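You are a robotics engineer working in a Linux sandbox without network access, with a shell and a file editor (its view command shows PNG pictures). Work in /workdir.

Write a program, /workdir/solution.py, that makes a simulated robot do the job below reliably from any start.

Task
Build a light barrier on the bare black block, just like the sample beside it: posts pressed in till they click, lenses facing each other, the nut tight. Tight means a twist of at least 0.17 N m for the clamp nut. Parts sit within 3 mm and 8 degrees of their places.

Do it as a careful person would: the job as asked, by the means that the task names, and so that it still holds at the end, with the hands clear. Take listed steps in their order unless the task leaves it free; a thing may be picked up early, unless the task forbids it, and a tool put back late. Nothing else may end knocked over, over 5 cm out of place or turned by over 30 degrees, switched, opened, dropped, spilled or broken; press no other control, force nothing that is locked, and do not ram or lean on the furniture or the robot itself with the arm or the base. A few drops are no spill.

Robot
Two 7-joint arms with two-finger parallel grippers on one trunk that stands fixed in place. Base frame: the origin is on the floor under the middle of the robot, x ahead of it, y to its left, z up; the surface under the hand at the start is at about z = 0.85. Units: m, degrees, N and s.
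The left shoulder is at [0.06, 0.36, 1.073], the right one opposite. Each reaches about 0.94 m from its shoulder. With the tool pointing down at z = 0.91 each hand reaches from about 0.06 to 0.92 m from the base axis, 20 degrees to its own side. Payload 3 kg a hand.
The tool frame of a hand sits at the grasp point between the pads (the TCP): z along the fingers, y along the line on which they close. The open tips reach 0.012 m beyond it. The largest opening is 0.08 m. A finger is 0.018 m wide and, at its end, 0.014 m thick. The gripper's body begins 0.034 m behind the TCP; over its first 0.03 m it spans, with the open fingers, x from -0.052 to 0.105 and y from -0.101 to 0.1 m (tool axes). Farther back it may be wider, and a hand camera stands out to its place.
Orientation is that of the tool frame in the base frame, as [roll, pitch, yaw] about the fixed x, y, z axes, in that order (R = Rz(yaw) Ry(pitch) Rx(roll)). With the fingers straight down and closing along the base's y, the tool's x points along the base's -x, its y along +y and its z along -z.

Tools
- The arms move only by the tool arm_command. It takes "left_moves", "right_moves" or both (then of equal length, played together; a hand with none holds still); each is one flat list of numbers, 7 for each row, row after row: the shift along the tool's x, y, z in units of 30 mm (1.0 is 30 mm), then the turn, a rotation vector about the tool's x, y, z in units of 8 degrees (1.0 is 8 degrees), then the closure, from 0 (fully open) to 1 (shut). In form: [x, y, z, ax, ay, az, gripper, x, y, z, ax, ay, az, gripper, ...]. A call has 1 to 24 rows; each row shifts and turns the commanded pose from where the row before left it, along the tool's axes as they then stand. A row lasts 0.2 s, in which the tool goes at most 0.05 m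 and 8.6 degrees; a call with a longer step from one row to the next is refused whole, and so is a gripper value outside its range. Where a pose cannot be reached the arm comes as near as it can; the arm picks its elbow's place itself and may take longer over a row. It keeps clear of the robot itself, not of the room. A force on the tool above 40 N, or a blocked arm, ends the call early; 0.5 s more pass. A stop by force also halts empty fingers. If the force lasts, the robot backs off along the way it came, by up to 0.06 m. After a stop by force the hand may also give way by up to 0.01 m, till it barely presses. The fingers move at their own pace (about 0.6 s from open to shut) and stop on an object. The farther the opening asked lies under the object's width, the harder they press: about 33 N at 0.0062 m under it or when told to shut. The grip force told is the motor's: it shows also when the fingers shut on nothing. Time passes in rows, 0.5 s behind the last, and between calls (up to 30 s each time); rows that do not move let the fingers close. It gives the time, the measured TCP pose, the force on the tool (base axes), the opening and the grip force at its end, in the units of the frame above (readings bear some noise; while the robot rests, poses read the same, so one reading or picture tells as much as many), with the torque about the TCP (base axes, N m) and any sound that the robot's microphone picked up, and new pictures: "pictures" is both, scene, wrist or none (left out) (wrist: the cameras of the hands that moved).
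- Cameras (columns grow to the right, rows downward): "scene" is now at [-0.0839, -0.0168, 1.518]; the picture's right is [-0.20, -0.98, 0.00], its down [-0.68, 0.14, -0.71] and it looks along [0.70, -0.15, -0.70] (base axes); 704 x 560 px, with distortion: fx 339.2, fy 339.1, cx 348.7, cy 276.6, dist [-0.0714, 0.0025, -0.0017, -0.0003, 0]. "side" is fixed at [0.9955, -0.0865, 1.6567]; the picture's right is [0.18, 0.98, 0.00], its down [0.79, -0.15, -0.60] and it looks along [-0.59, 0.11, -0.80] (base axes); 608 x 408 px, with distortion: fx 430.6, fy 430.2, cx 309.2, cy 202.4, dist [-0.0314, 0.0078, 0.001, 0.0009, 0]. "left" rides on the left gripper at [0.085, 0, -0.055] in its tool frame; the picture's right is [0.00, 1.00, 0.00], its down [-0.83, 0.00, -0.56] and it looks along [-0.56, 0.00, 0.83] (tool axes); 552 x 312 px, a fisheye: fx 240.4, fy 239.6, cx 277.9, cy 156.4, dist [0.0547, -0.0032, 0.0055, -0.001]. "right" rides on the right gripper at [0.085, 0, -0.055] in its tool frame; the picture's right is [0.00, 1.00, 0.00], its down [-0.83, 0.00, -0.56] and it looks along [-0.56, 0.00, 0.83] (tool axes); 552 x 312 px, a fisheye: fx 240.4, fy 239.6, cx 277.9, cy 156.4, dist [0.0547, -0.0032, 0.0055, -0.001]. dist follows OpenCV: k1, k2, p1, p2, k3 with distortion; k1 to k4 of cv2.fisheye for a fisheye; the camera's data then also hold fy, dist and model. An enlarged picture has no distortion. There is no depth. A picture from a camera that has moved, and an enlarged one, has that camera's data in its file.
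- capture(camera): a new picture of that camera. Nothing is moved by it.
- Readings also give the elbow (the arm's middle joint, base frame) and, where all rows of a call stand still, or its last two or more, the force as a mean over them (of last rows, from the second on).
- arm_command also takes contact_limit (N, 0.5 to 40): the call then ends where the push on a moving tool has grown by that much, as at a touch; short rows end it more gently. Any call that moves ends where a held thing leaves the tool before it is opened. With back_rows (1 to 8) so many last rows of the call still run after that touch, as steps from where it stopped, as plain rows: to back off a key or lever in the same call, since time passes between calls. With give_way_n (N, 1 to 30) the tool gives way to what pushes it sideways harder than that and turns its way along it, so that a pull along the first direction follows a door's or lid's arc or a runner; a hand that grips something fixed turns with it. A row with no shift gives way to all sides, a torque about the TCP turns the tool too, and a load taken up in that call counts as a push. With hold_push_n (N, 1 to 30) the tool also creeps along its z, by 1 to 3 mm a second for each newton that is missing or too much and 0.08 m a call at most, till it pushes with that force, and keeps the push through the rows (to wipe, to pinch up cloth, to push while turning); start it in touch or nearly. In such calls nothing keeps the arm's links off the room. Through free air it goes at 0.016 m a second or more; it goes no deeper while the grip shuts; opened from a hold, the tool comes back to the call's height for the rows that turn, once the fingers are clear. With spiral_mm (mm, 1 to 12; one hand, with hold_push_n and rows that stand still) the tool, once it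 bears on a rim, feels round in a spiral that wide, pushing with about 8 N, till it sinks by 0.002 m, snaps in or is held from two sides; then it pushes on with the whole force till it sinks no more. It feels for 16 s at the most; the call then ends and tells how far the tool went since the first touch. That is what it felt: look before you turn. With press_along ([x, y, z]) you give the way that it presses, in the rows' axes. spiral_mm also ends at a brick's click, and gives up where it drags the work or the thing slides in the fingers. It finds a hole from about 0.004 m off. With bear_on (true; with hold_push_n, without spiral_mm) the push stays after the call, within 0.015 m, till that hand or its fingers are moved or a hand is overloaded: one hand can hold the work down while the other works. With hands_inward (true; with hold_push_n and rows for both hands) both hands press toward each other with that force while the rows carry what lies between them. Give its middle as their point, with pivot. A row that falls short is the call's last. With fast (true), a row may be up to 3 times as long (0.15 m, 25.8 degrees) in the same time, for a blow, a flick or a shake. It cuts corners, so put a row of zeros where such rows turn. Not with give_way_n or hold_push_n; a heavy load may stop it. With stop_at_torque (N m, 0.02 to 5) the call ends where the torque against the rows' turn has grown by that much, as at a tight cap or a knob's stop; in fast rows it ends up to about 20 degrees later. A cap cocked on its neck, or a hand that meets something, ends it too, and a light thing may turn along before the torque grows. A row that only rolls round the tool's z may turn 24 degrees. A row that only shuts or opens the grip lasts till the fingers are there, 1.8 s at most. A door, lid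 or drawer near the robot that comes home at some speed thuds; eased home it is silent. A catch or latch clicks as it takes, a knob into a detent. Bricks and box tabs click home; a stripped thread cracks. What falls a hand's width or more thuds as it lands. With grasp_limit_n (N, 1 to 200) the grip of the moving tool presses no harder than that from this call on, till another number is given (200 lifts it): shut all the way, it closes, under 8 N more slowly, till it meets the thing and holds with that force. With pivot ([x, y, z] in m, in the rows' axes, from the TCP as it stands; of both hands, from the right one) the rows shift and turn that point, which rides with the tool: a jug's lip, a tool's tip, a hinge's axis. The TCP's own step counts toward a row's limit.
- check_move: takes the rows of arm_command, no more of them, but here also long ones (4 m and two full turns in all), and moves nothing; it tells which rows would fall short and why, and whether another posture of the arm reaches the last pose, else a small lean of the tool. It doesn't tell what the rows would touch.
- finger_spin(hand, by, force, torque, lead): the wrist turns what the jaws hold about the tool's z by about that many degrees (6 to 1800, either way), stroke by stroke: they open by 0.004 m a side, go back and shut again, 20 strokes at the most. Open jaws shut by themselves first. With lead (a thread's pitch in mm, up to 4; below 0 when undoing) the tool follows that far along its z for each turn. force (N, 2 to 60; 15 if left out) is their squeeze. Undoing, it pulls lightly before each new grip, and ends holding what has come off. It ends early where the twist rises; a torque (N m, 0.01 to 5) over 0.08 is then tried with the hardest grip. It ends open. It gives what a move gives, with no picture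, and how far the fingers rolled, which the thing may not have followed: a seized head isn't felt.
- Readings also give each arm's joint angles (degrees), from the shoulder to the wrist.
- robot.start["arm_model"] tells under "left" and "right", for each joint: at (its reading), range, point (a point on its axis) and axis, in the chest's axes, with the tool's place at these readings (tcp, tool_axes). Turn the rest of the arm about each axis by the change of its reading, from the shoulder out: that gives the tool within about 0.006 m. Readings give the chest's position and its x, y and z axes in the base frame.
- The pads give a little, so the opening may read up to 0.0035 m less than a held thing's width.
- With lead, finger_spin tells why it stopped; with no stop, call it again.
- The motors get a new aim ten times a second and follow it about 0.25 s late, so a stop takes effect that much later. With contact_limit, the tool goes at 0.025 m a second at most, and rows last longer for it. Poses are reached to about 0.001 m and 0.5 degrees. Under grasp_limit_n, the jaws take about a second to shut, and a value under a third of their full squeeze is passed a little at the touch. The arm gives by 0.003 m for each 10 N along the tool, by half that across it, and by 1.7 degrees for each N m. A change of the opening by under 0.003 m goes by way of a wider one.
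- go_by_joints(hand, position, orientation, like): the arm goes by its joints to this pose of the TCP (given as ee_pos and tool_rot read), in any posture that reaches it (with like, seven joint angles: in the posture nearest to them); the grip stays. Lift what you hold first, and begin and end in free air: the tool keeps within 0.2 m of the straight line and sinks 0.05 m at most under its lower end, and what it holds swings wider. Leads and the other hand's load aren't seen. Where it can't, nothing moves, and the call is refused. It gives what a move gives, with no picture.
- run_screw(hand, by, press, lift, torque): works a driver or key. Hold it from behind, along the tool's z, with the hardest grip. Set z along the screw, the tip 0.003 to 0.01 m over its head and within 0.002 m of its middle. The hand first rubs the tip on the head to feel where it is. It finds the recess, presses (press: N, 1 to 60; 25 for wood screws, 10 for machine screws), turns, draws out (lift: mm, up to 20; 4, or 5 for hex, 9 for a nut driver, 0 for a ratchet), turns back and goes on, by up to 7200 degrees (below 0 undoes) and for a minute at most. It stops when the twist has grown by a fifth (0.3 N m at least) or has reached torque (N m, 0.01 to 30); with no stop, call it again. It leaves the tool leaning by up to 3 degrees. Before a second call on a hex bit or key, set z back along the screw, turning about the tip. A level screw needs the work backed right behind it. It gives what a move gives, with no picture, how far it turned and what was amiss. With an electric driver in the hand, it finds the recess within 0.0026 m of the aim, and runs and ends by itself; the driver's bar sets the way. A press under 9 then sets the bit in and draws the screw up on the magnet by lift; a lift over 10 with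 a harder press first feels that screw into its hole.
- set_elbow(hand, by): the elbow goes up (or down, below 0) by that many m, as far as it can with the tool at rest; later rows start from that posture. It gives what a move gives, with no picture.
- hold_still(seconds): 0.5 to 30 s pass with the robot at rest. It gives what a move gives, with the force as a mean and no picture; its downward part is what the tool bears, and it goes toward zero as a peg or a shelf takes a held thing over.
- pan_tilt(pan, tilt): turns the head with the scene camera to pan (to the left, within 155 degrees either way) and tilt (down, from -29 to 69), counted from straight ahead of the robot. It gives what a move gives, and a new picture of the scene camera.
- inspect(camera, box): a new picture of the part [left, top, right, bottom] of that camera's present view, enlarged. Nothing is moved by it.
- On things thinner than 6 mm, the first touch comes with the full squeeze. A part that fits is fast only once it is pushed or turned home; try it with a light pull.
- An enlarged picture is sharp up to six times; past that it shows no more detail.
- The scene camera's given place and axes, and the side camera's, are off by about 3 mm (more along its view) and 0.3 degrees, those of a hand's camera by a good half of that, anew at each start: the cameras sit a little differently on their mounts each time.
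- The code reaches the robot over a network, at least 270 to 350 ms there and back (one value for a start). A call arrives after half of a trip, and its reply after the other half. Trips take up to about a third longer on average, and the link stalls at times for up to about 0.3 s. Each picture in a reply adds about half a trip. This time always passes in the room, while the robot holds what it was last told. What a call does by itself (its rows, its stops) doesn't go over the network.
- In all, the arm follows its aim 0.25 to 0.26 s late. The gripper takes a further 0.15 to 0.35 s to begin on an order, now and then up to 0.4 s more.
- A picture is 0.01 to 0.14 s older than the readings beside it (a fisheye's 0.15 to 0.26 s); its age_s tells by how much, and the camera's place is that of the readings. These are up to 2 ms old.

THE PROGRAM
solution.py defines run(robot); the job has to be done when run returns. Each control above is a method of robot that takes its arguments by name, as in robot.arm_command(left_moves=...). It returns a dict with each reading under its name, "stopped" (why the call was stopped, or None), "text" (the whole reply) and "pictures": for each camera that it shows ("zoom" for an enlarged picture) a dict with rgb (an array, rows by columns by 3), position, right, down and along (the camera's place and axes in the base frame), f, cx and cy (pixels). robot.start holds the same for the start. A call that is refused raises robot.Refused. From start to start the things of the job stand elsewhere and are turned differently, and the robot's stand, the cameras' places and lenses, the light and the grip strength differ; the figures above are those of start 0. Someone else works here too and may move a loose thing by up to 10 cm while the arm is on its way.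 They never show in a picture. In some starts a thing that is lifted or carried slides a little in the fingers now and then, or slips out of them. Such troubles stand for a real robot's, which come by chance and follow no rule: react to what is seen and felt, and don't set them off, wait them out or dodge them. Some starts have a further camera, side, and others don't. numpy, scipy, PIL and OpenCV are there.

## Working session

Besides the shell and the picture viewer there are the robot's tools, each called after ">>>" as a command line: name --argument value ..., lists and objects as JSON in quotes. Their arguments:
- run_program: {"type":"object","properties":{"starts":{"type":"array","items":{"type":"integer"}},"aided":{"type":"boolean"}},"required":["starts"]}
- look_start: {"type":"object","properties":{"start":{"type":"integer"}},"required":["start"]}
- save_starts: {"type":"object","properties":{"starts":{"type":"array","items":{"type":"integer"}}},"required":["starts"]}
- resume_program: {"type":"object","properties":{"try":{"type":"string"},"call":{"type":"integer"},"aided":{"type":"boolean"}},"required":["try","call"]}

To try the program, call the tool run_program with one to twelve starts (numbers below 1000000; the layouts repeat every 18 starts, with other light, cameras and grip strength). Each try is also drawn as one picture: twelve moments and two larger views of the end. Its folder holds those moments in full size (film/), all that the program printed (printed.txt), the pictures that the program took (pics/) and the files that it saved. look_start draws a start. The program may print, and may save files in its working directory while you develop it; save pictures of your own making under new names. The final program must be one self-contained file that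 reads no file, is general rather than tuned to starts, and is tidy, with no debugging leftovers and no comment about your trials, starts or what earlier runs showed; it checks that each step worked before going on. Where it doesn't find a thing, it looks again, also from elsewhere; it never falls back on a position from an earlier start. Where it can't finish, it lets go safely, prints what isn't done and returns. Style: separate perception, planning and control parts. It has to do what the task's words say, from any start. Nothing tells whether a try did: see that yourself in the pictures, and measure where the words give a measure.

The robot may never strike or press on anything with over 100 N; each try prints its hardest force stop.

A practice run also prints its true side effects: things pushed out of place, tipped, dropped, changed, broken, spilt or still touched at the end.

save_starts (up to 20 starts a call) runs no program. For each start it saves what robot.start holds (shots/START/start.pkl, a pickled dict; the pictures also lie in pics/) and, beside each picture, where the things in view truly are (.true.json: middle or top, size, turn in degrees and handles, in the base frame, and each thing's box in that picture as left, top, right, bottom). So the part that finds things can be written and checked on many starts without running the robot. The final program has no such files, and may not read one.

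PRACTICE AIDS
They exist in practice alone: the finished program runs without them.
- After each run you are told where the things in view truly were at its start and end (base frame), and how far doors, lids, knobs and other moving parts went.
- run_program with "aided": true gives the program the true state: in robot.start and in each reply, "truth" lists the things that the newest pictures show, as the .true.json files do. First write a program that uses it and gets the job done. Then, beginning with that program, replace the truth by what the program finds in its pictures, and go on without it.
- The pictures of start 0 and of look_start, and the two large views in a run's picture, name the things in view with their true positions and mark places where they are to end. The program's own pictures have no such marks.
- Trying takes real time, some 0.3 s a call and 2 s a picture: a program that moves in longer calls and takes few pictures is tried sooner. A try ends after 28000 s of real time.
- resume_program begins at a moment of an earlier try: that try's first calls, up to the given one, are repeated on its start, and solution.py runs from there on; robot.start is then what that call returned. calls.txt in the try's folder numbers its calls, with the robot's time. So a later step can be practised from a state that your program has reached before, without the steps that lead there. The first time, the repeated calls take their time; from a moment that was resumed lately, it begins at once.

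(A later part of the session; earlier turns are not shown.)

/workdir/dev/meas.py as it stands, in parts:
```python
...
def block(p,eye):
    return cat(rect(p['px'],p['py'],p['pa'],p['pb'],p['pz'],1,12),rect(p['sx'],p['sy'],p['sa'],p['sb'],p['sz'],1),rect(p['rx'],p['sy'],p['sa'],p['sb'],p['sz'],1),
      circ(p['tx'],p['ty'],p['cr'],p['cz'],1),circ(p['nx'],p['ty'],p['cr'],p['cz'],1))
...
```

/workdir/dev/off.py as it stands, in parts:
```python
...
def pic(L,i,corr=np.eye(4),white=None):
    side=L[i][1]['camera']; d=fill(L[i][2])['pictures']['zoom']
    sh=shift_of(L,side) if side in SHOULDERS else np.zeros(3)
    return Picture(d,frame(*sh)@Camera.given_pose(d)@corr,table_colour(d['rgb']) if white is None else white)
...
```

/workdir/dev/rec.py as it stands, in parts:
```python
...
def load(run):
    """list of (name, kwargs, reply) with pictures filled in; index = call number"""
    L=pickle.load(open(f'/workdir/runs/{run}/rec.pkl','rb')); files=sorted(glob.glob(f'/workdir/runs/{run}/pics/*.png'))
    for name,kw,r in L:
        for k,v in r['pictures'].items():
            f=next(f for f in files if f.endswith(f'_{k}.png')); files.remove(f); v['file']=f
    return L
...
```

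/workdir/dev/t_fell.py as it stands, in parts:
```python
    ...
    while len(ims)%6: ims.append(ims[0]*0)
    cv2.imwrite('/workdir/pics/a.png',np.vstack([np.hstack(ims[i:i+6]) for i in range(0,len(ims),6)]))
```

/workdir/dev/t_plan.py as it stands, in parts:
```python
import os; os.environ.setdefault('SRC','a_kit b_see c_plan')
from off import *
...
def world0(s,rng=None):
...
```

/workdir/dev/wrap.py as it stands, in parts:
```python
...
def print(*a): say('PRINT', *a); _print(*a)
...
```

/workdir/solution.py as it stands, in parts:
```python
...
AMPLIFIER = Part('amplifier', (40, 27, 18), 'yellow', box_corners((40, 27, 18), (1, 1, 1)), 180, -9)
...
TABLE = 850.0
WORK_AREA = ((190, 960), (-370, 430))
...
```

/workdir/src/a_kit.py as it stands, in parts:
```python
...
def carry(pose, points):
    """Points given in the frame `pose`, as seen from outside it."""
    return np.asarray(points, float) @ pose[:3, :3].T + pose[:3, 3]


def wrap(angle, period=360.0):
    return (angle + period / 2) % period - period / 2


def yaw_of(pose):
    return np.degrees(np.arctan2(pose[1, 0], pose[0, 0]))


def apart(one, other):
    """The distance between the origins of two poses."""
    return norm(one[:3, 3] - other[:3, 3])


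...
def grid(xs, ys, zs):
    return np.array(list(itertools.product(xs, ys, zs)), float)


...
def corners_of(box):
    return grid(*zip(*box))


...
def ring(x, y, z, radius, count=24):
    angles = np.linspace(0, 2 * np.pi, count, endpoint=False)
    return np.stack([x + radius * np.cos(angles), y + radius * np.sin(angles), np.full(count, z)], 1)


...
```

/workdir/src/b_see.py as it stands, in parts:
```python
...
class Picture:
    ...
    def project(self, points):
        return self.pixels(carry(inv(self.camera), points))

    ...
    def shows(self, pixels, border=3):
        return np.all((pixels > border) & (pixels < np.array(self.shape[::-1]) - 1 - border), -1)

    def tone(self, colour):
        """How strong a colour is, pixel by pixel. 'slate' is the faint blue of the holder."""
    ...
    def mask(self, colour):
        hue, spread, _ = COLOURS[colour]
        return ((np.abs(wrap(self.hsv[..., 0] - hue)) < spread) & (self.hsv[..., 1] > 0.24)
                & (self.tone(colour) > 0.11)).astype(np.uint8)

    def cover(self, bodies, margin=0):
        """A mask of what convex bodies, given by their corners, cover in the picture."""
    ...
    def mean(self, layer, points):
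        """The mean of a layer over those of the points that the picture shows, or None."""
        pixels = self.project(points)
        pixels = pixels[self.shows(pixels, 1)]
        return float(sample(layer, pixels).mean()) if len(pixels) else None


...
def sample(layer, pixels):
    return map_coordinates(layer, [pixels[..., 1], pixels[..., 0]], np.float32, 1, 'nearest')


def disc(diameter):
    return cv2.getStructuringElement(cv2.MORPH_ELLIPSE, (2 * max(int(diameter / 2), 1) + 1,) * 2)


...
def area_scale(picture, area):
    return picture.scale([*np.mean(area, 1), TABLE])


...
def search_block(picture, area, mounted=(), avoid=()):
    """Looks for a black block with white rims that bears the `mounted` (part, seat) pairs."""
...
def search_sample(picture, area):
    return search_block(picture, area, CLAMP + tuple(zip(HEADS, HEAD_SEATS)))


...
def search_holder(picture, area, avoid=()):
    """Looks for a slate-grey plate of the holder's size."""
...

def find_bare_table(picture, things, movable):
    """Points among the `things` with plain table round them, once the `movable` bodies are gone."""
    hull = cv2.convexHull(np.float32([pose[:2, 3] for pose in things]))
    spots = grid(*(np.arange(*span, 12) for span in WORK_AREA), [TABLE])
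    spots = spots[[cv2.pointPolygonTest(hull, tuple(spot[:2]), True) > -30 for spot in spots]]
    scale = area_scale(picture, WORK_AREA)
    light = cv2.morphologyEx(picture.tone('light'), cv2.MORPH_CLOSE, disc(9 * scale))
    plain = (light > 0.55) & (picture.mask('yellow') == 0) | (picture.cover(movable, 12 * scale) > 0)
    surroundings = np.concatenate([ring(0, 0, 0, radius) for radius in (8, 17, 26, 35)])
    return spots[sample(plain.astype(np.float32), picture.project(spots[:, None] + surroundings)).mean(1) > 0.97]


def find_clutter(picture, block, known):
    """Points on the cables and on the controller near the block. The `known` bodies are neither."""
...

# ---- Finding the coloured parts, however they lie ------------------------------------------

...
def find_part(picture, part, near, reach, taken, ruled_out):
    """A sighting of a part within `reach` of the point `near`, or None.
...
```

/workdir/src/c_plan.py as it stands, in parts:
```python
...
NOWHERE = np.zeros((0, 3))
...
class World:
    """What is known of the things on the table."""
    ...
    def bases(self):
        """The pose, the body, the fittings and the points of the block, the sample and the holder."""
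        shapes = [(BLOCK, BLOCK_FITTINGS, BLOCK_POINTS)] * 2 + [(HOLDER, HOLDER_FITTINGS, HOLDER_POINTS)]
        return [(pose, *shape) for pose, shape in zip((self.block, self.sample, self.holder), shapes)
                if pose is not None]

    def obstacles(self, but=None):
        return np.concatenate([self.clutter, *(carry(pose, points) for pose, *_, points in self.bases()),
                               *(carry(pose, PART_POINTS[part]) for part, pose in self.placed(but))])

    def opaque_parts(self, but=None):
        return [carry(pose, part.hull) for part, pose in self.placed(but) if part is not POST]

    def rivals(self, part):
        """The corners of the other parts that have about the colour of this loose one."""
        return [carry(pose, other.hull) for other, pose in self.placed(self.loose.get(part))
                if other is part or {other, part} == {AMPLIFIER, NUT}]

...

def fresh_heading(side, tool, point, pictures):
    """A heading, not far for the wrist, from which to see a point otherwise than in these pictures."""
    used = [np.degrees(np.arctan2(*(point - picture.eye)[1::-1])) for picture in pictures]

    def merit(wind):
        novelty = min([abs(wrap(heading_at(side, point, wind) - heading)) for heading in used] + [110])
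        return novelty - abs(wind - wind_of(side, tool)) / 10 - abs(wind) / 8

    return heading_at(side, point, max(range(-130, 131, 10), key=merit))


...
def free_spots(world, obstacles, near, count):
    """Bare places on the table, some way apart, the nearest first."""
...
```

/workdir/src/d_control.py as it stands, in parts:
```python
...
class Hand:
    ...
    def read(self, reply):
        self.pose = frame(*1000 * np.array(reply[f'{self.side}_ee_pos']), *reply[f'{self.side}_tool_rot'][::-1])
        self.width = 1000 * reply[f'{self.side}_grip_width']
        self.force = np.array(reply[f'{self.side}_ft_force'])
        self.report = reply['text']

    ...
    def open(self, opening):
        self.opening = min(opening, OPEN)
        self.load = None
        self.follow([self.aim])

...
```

```bash
cd /workdir/dev && cat > t_over.py <<'EOF'
import os; os.environ.setdefault('SRC','a_kit b_see c_plan')
from t_plan import *
ims=[]
for d in sorted(glob.glob('/workdir/runs/01[67]_*'),key=lambda p:int(p.split('start')[1])):
    run=d.split('/')[-1]; s=int(run.split('start')[1]); L=load(run)
    i=next(i for i,l in enumerate(L) if l[0]=='inspect' and l[1]['camera']=='scene'); p=pic(L,i); W=world0(s)
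    w=World(); w.sample,a=search_sample(p,WORK_AREA); w.block,b=search_block(p,WORK_AREA,(),[w.sample]); w.holder,c=search_holder(p,WORK_AREA,[w.sample,w.block])
    o=[run,'%.2f %.2f %.2f'%(a,b,c),'e%.0f %.0f %.0f'%(apart(w.sample,W.sample),apart(w.block,W.block),apart(w.holder,W.holder)),'y%.0f'%wrap(yaw_of(w.block)-yaw_of(W.block))]
    for part in COLOURED_PARTS:
        f=find_part(p,part,w.block[:3,3],KIT_REACH,w.rivals(part),NOWHERE)
        if f: w.loose[part]=f.pose
        o.append(part.colour[:3]+('%.0f'%apart(f.pose,W.loose[part]) if f else '-'))
    known=w.opaque_parts()+[carry(P,corners_of(B)) for P,B,*_ in w.bases()]
    w.clutter=find_clutter(p,w.block,known)
    w.bare_table=find_bare_table(p,[w.block,w.sample,w.holder,*w.loose.values()],[carry(P,q.hull) for q,P in w.loose.items()])
    F=free_spots(w,w.obstacles(but=w.loose[AMPLIFIER]),w.block[:3,3],16)
    print(*o,len(w.clutter),len(w.bare_table),len(F),'far %.0f'%max(apart(P,W.block) for P in W.loose.values()))
    im=L[i][2]['pictures']['zoom']['rgb'][...,::-1].copy()
    for P,col,r in ((w.clutter[w.clutter[:,2]<862],(0,0,255),1),(w.bare_table,(0,160,0),1),(np.array(F).reshape(-1,3),(255,0,255),3)):
        for u in p.project(P): cv2.circle(im,tuple(map(int,u)),r,col,-1)
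    cv2.putText(im,run,(5,20),0,0.7,(255,0,255),2); ims.append(cv2.resize(im,(660,int(660*im.shape[0]/im.shape[1]))))
h=min(i.shape[0] for i in ims); sel=[ims[k][:h] for k in (3,5,6,7,10,12)]
cv2.imwrite('/workdir/pics/a.png',np.vstack([np.hstack(sel[i:i+2]) for i in (0,2,4)]))
EOF
timeout 570 python3 t_over.py
```

```text
016_start1 0.71 0.65 0.78 e6 4 6 y1 yel3 gre4 bra4 red1 blu4 1589 318 16 far 265
016_start2 0.80 0.82 0.76 e11 10 10 y0 yel9 gre11 bra12 red12 blu12 1924 273 16 far 209
016_start3 0.68 0.80 0.78 e2 0 2 y1 yel2 gre1 bra2 red3 blu3 1717 381 16 far 294
016_start4 0.75 0.72 0.81 e5 7 7 y-2 yel4 gre8 bra5 red6 blu5 1712 217 6 far 239
016_start5 0.75 0.80 0.77 e3 9 11 y2 yel6 gre7 bra8 red8 blu9 1932 292 14 far 244
016_start6 0.73 0.65 0.79 e5 6 8 y-1 yel7 gre6 bra6 red7 blu8 1872 183 5 far 226
016_start7 0.75 0.68 0.82 e3 1 3 y-1 yel2 gre3 bra3 red4 blu6 1749 401 16 far 274
016_start8 0.71 0.67 0.78 e6 9 7 y-3 yel8 gre9 bra8 red9 blu12 1907 207 12 far 225
017_start9 0.70 0.68 0.69 e12 9 10 y0 yel6 gre6 bra5 red4 blu5 2254 224 3 far 192
017_start11 0.80 0.93 0.78 e3 5 8 y1 yel5 gre5 bra6 red6 blu7 1826 395 16 far 271
017_start12 0.65 0.60 0.73 e2 4 5 y-3 yel3 gre5 bra4 red5 blu377 1398 176 9 far 161
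017_start13 0.75 0.68 0.80 e3 2 2 y1 yel3 gre4 bra3 red4 blu8 1818 264 16 far 238
017_start14 0.68 0.56 0.79 e9 9 12 y1 yel7 gre9 bra8 red8 blu6 1539 304 16 far 211
017_start17 0.67 0.69 0.74 e9 11 12 y-1 yel11 gre11 bra13 red12 blu13 1695 265 14 far 182
```

View /workdir/pics/a.png

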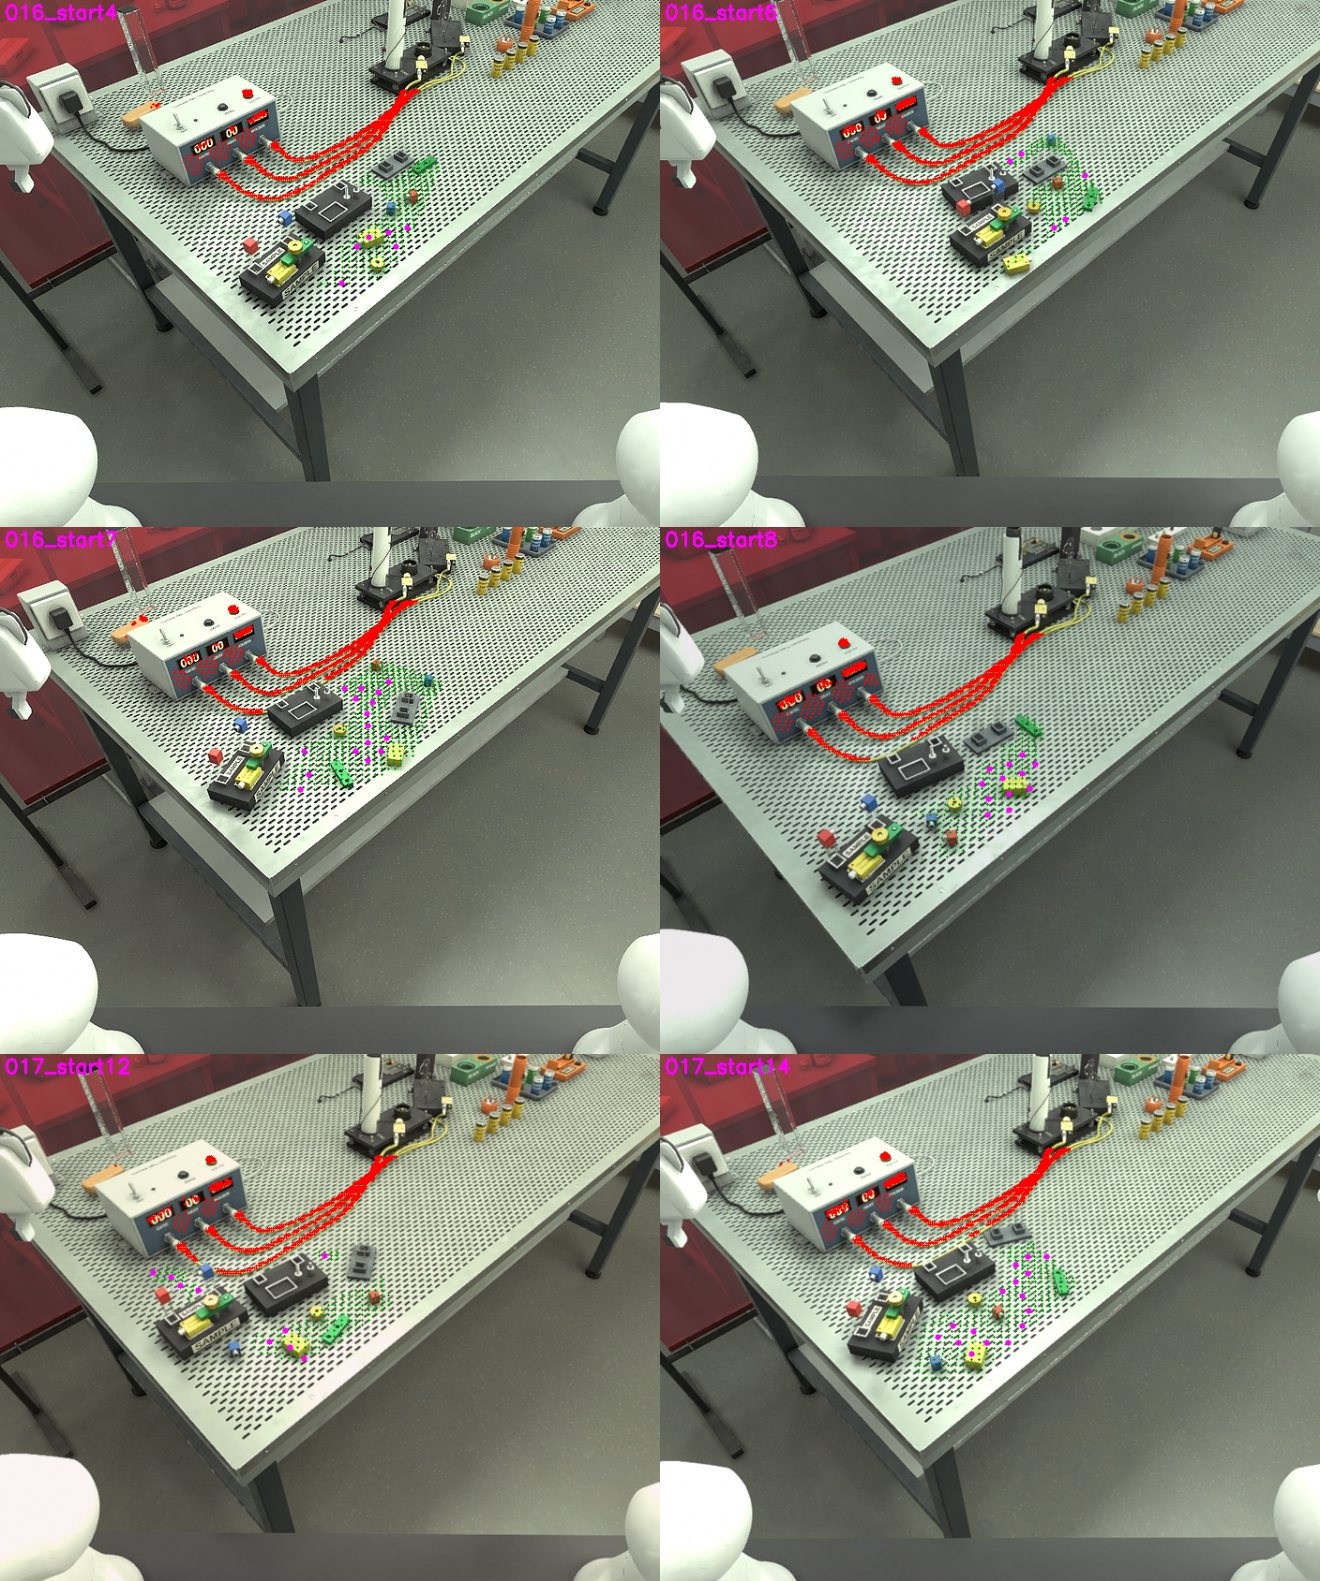

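```bash
cd /workdir && python3 - <<'EOF'
p='/workdir/src/b_see.py'; s=open(p).read()
a=s.index('def find_bare_table'); b=s.index('# ---- Finding the coloured parts')
s=s[:a]+'''def table_spots(picture, mask, step):
    """The points of a grid on the table that a mask covers in the picture."""
    spots = grid(*(np.arange(low - 100, high + 100, step) for low, high in WORK_AREA), [TABLE])
    pixels = picture.project(spots)
    return spots[(sample(mask, pixels) > 0.5) & picture.shows(pixels)]


def find_bare_table(picture, movable):
    """Points with only perforated table round them, once the `movable` bodies are gone."""
    scale = area_scale(picture, WORK_AREA)
    light = picture.tone('light')
    web = cv2.morphologyEx(light, cv2.MORPH_CLOSE, disc(9 * scale))
    perforated = cv2.blur(web - light, disc(16 * scale).shape) > 0.04 * web
    bare = np.float32(perforated & (web > 0.55) & (picture.mask('yellow') == 0) | picture.cover(movable, 12 * scale))
    spots = table_spots(picture, bare, 12)
    surroundings = np.concatenate([ring(0, 0, 0, radius) for radius in (8, 17, 26, 35)])
    return spots[sample(bare, picture.project(spots[:, None] + surroundings)).mean(1) > 0.97]


def find_controller(picture):
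    """Points that fill the controller, which stands behind its steel-blue panel."""
    scale = area_scale(picture, WORK_AREA)
    hue, saturation, value = picture.hsv.transpose(2, 0, 1)
    panel = np.uint8((np.abs(hue - 205) < 25) & (saturation > 0.22) & (value > 0.2))
    panel = cv2.morphologyEx(cv2.morphologyEx(panel, cv2.MORPH_OPEN, disc(2)), cv2.MORPH_CLOSE, disc(24 * scale))
    contour = max(cv2.findContours(panel, cv2.RETR_EXTERNAL, cv2.CHAIN_APPROX_SIMPLE)[0], key=cv2.contourArea,
                  default=np.zeros((1, 1, 2), np.int32))
    covered = np.zeros_like(panel)
    if cv2.contourArea(contour) > (50 * scale) ** 2:
        cv2.fillConvexPoly(covered, cv2.convexHull(contour), 1)
    return np.concatenate([table_spots(picture, covered, 12) + [0, 0, height] for height in range(10, 135, 15)])


def find_cables(picture, known):
    """Points on the yellow cables. The `known` bodies are none."""
    free = 1 - picture.cover(known, 6 * area_scale(picture, WORK_AREA))
    return table_spots(picture, picture.mask('yellow') * free, 4) + [0, 0, 6]


'''+s[b:]
open(p,'w').write(s)
p='/workdir/dev/t_over.py'; s=open(p).read()
s=s.replace("    for part in COLOURED_PARTS:","    ctl=find_controller(p)\n    for part in COLOURED_PARTS:").replace("KIT_REACH,w.rivals(part),NOWHERE","400,w.rivals(part),ctl")
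s=s.replace("find_clutter(p,w.block,known)","np.concatenate([ctl,find_cables(p,known)])").replace("[w.block,w.sample,w.holder,*w.loose.values()],[","[")
s=s.replace("    im=L[i]","    pickle.dump((w.clutter+(W.block-w.block)[:3,3],w.bare_table+(W.block-w.block)[:3,3]),open(f'/tmp/table{s}.pkl','wb'))\n    im=L[i]")
open(p,'w').write(s)
EOF
cd dev; timeout 570 python3 t_over.py
```

```text
016_start1 0.71 0.65 0.78 e6 4 6 y1 yel3 gre4 bra4 red1 blu4 3379 1555 16 far 265
016_start2 0.80 0.82 0.76 e11 10 10 y0 yel9 gre11 bra12 red12 blu12 3446 1942 16 far 209
016_start3 0.68 0.80 0.78 e2 0 2 y1 yel2 gre1 bra2 red3 blu3 3186 1587 16 far 294
016_start4 0.75 0.72 0.81 e5 7 7 y-2 yel4 gre8 bra5 red6 blu5 3023 1313 16 far 239
016_start5 0.75 0.80 0.77 e3 9 11 y2 yel6 gre7 bra8 red8 blu9 3411 1757 16 far 244
016_start6 0.73 0.65 0.79 e5 6 8 y-1 yel7 gre6 bra6 red7 blu8 3096 1196 16 far 226
016_start7 0.75 0.68 0.82 e3 1 3 y-1 yel2 gre3 bra3 red4 blu6 2973 1258 16 far 274
016_start8 0.71 0.67 0.78 e6 9 7 y-3 yel8 gre9 bra8 red9 blu12 3472 1755 16 far 225
017_start9 0.70 0.68 0.69 e12 9 10 y0 yel6 gre6 bra5 red4 blu5 3179 1197 16 far 192
017_start11 0.80 0.93 0.78 e3 5 8 y1 yel5 gre5 bra6 red6 blu7 3205 1796 16 far 271
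017_start12 0.65 0.60 0.73 e2 4 5 y-3 yel3 gre5 bra4 red5 blu10 3236 1567 16 far 161
017_start13 0.75 0.68 0.80 e3 2 2 y1 yel3 gre4 bra3 red4 blu8 3297 1737 16 far 238
017_start14 0.68 0.56 0.79 e9 9 12 y1 yel7 gre9 bra8 red8 blu6 3008 1536 16 far 211
017_start17 0.67 0.69 0.74 e9 11 12 y-1 yel11 gre11 bra13 red12 blu13 3088 1130 16 far 182
```

View /workdir/pics/a.png

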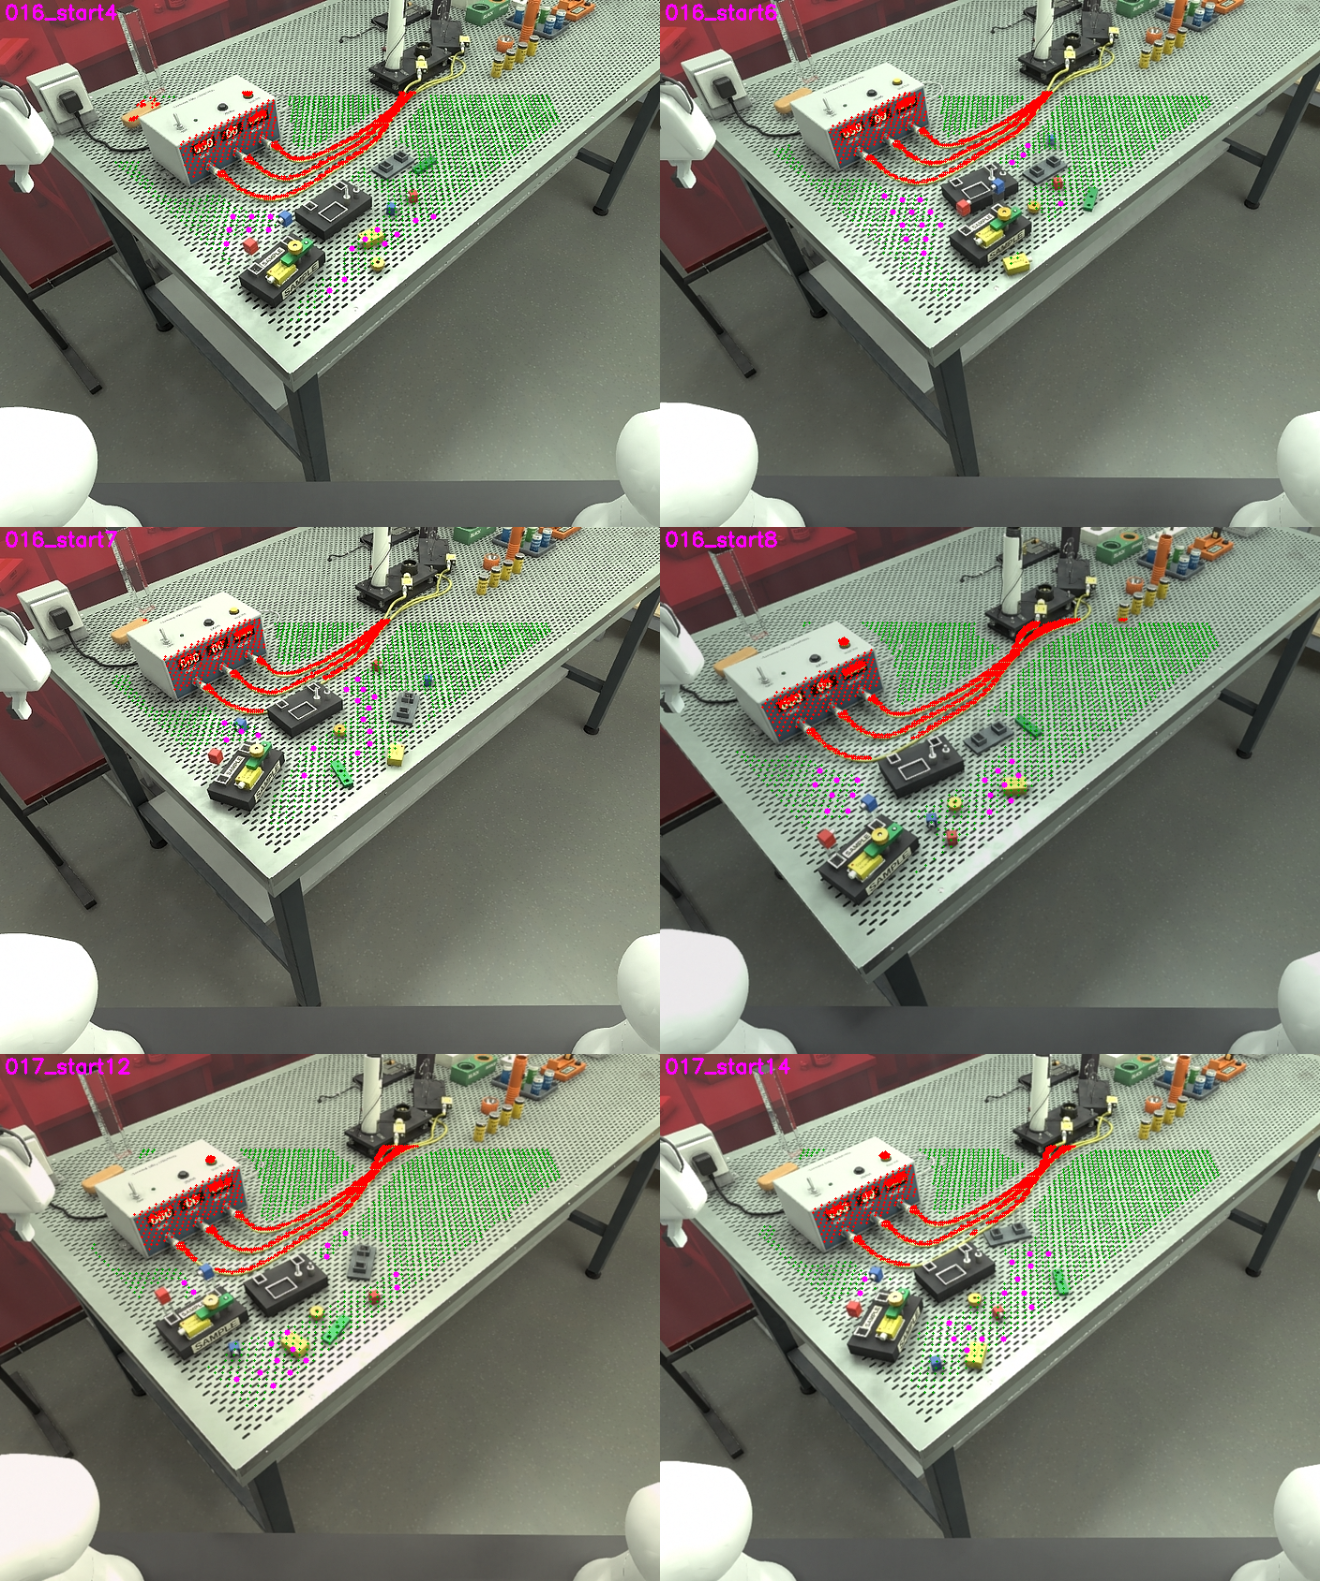

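```bash
cd /workdir && grep -n "def hidden_of" -A14 dev/t_post.py; grep -n "VIEW" -B6 -A3 dev/ex7.py | head -40
```

```text
47:def hidden_of(c,p,others):
48-    cov=[carry(c['S'],box_corners((130,80,30)))]+[carry(c['S']@s,box_corners((18,20,72))) for s in POST_SEATS]
49-    cov+=[carry(c['B'],corners_of(column(*r)+[[0,0,28],[0,0,0]])) for r in RIMS]+[carry(c['B'],corners_of(column(*s,t,12,12)+[[0,0,28],[0,0,0]])) for s,t in ((STUD,68),(PIN,57))]
50-    cov+=[carry(c['H'],corners_of(column(*s[:2,3],20,20,24)+[[0,0,8],[0,0,0]])) for s in HOLDER_SEATS]+others
51-    cov+=[carry(p.camera@inv(CAMERA_MOUNT),corners_of(b)) for b in hand_boxes(60)[:4]]
52-    h=p.cover(cov,4); th=int(2.5*p.scale(c['c']))+6
53-    wires(p,c['B'],box_edges((-65,-40,0),(65,40,28)),h,th); wires(p,c['H'],box_edges((-45,-22,0),(45,22,8)),h,th)
54-    return h
55-MID=frame(z=26); EDG=POST_EDGES-[0,0,26]
56-HOPS=[frame(yaw=90),frame(roll=180),frame(yaw=90,roll=180)]+[frame(z=d) for d in (-9,9,-18,18)]+[frame(*d) for d in ((12,0),(-12,0),(0,16),(0,-16))]
57-def search(P,F,near,reach):
58-    n=40000; kind=RNG.integers(0,5,n)
59-    tilt=np.where(kind<3,90,np.where(kind==3,0,RNG.uniform(25,90,n))); level=np.where(kind<2,0,RNG.choice([0,8,28,28,37],n))
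60-    z=TABLE+level*np.where(kind==4,RNG.uniform(0,1,n),1)+26*np.cos(np.radians(tilt))+7*np.sin(np.radians(tilt))
61-    poses=frames(np.column_stack([near[:2]+RNG.uniform(-reach,reach,(n,2)),z]),Rotation.from_euler('zyz',np.column_stack([90*RNG.integers(0,2,n),tilt,RNG.uniform(0,360,n)]),degrees=True))
27-            c = np.array(ts[0]['centre']) * 1e3
28-            if part is POST: DROPPED.append(c)
29-            say('FELL', part.name, ts[0]['centre'], ts[0]['yaw'], ts[0].get('tilt'), 'from', cut[k - 1][:3, 3])
30-            for wind, height in ((-60, 130), (30, 85), (110, 85)):
31-                try:
32-                    sc.view(h, c + [*rng.uniform(-15, 15, 2), 0], heading_at(h.side, c, wind), height, 100 if height > 100 else 60)
33:                    say('VIEW', part.name, h.side, list(c))
34-                except Trouble: pass
35-            CAL[h.side] = (h.camera.shift, h.camera.correction, np.median(h.camera.whites, 0))
36-        except Trouble as e:
```

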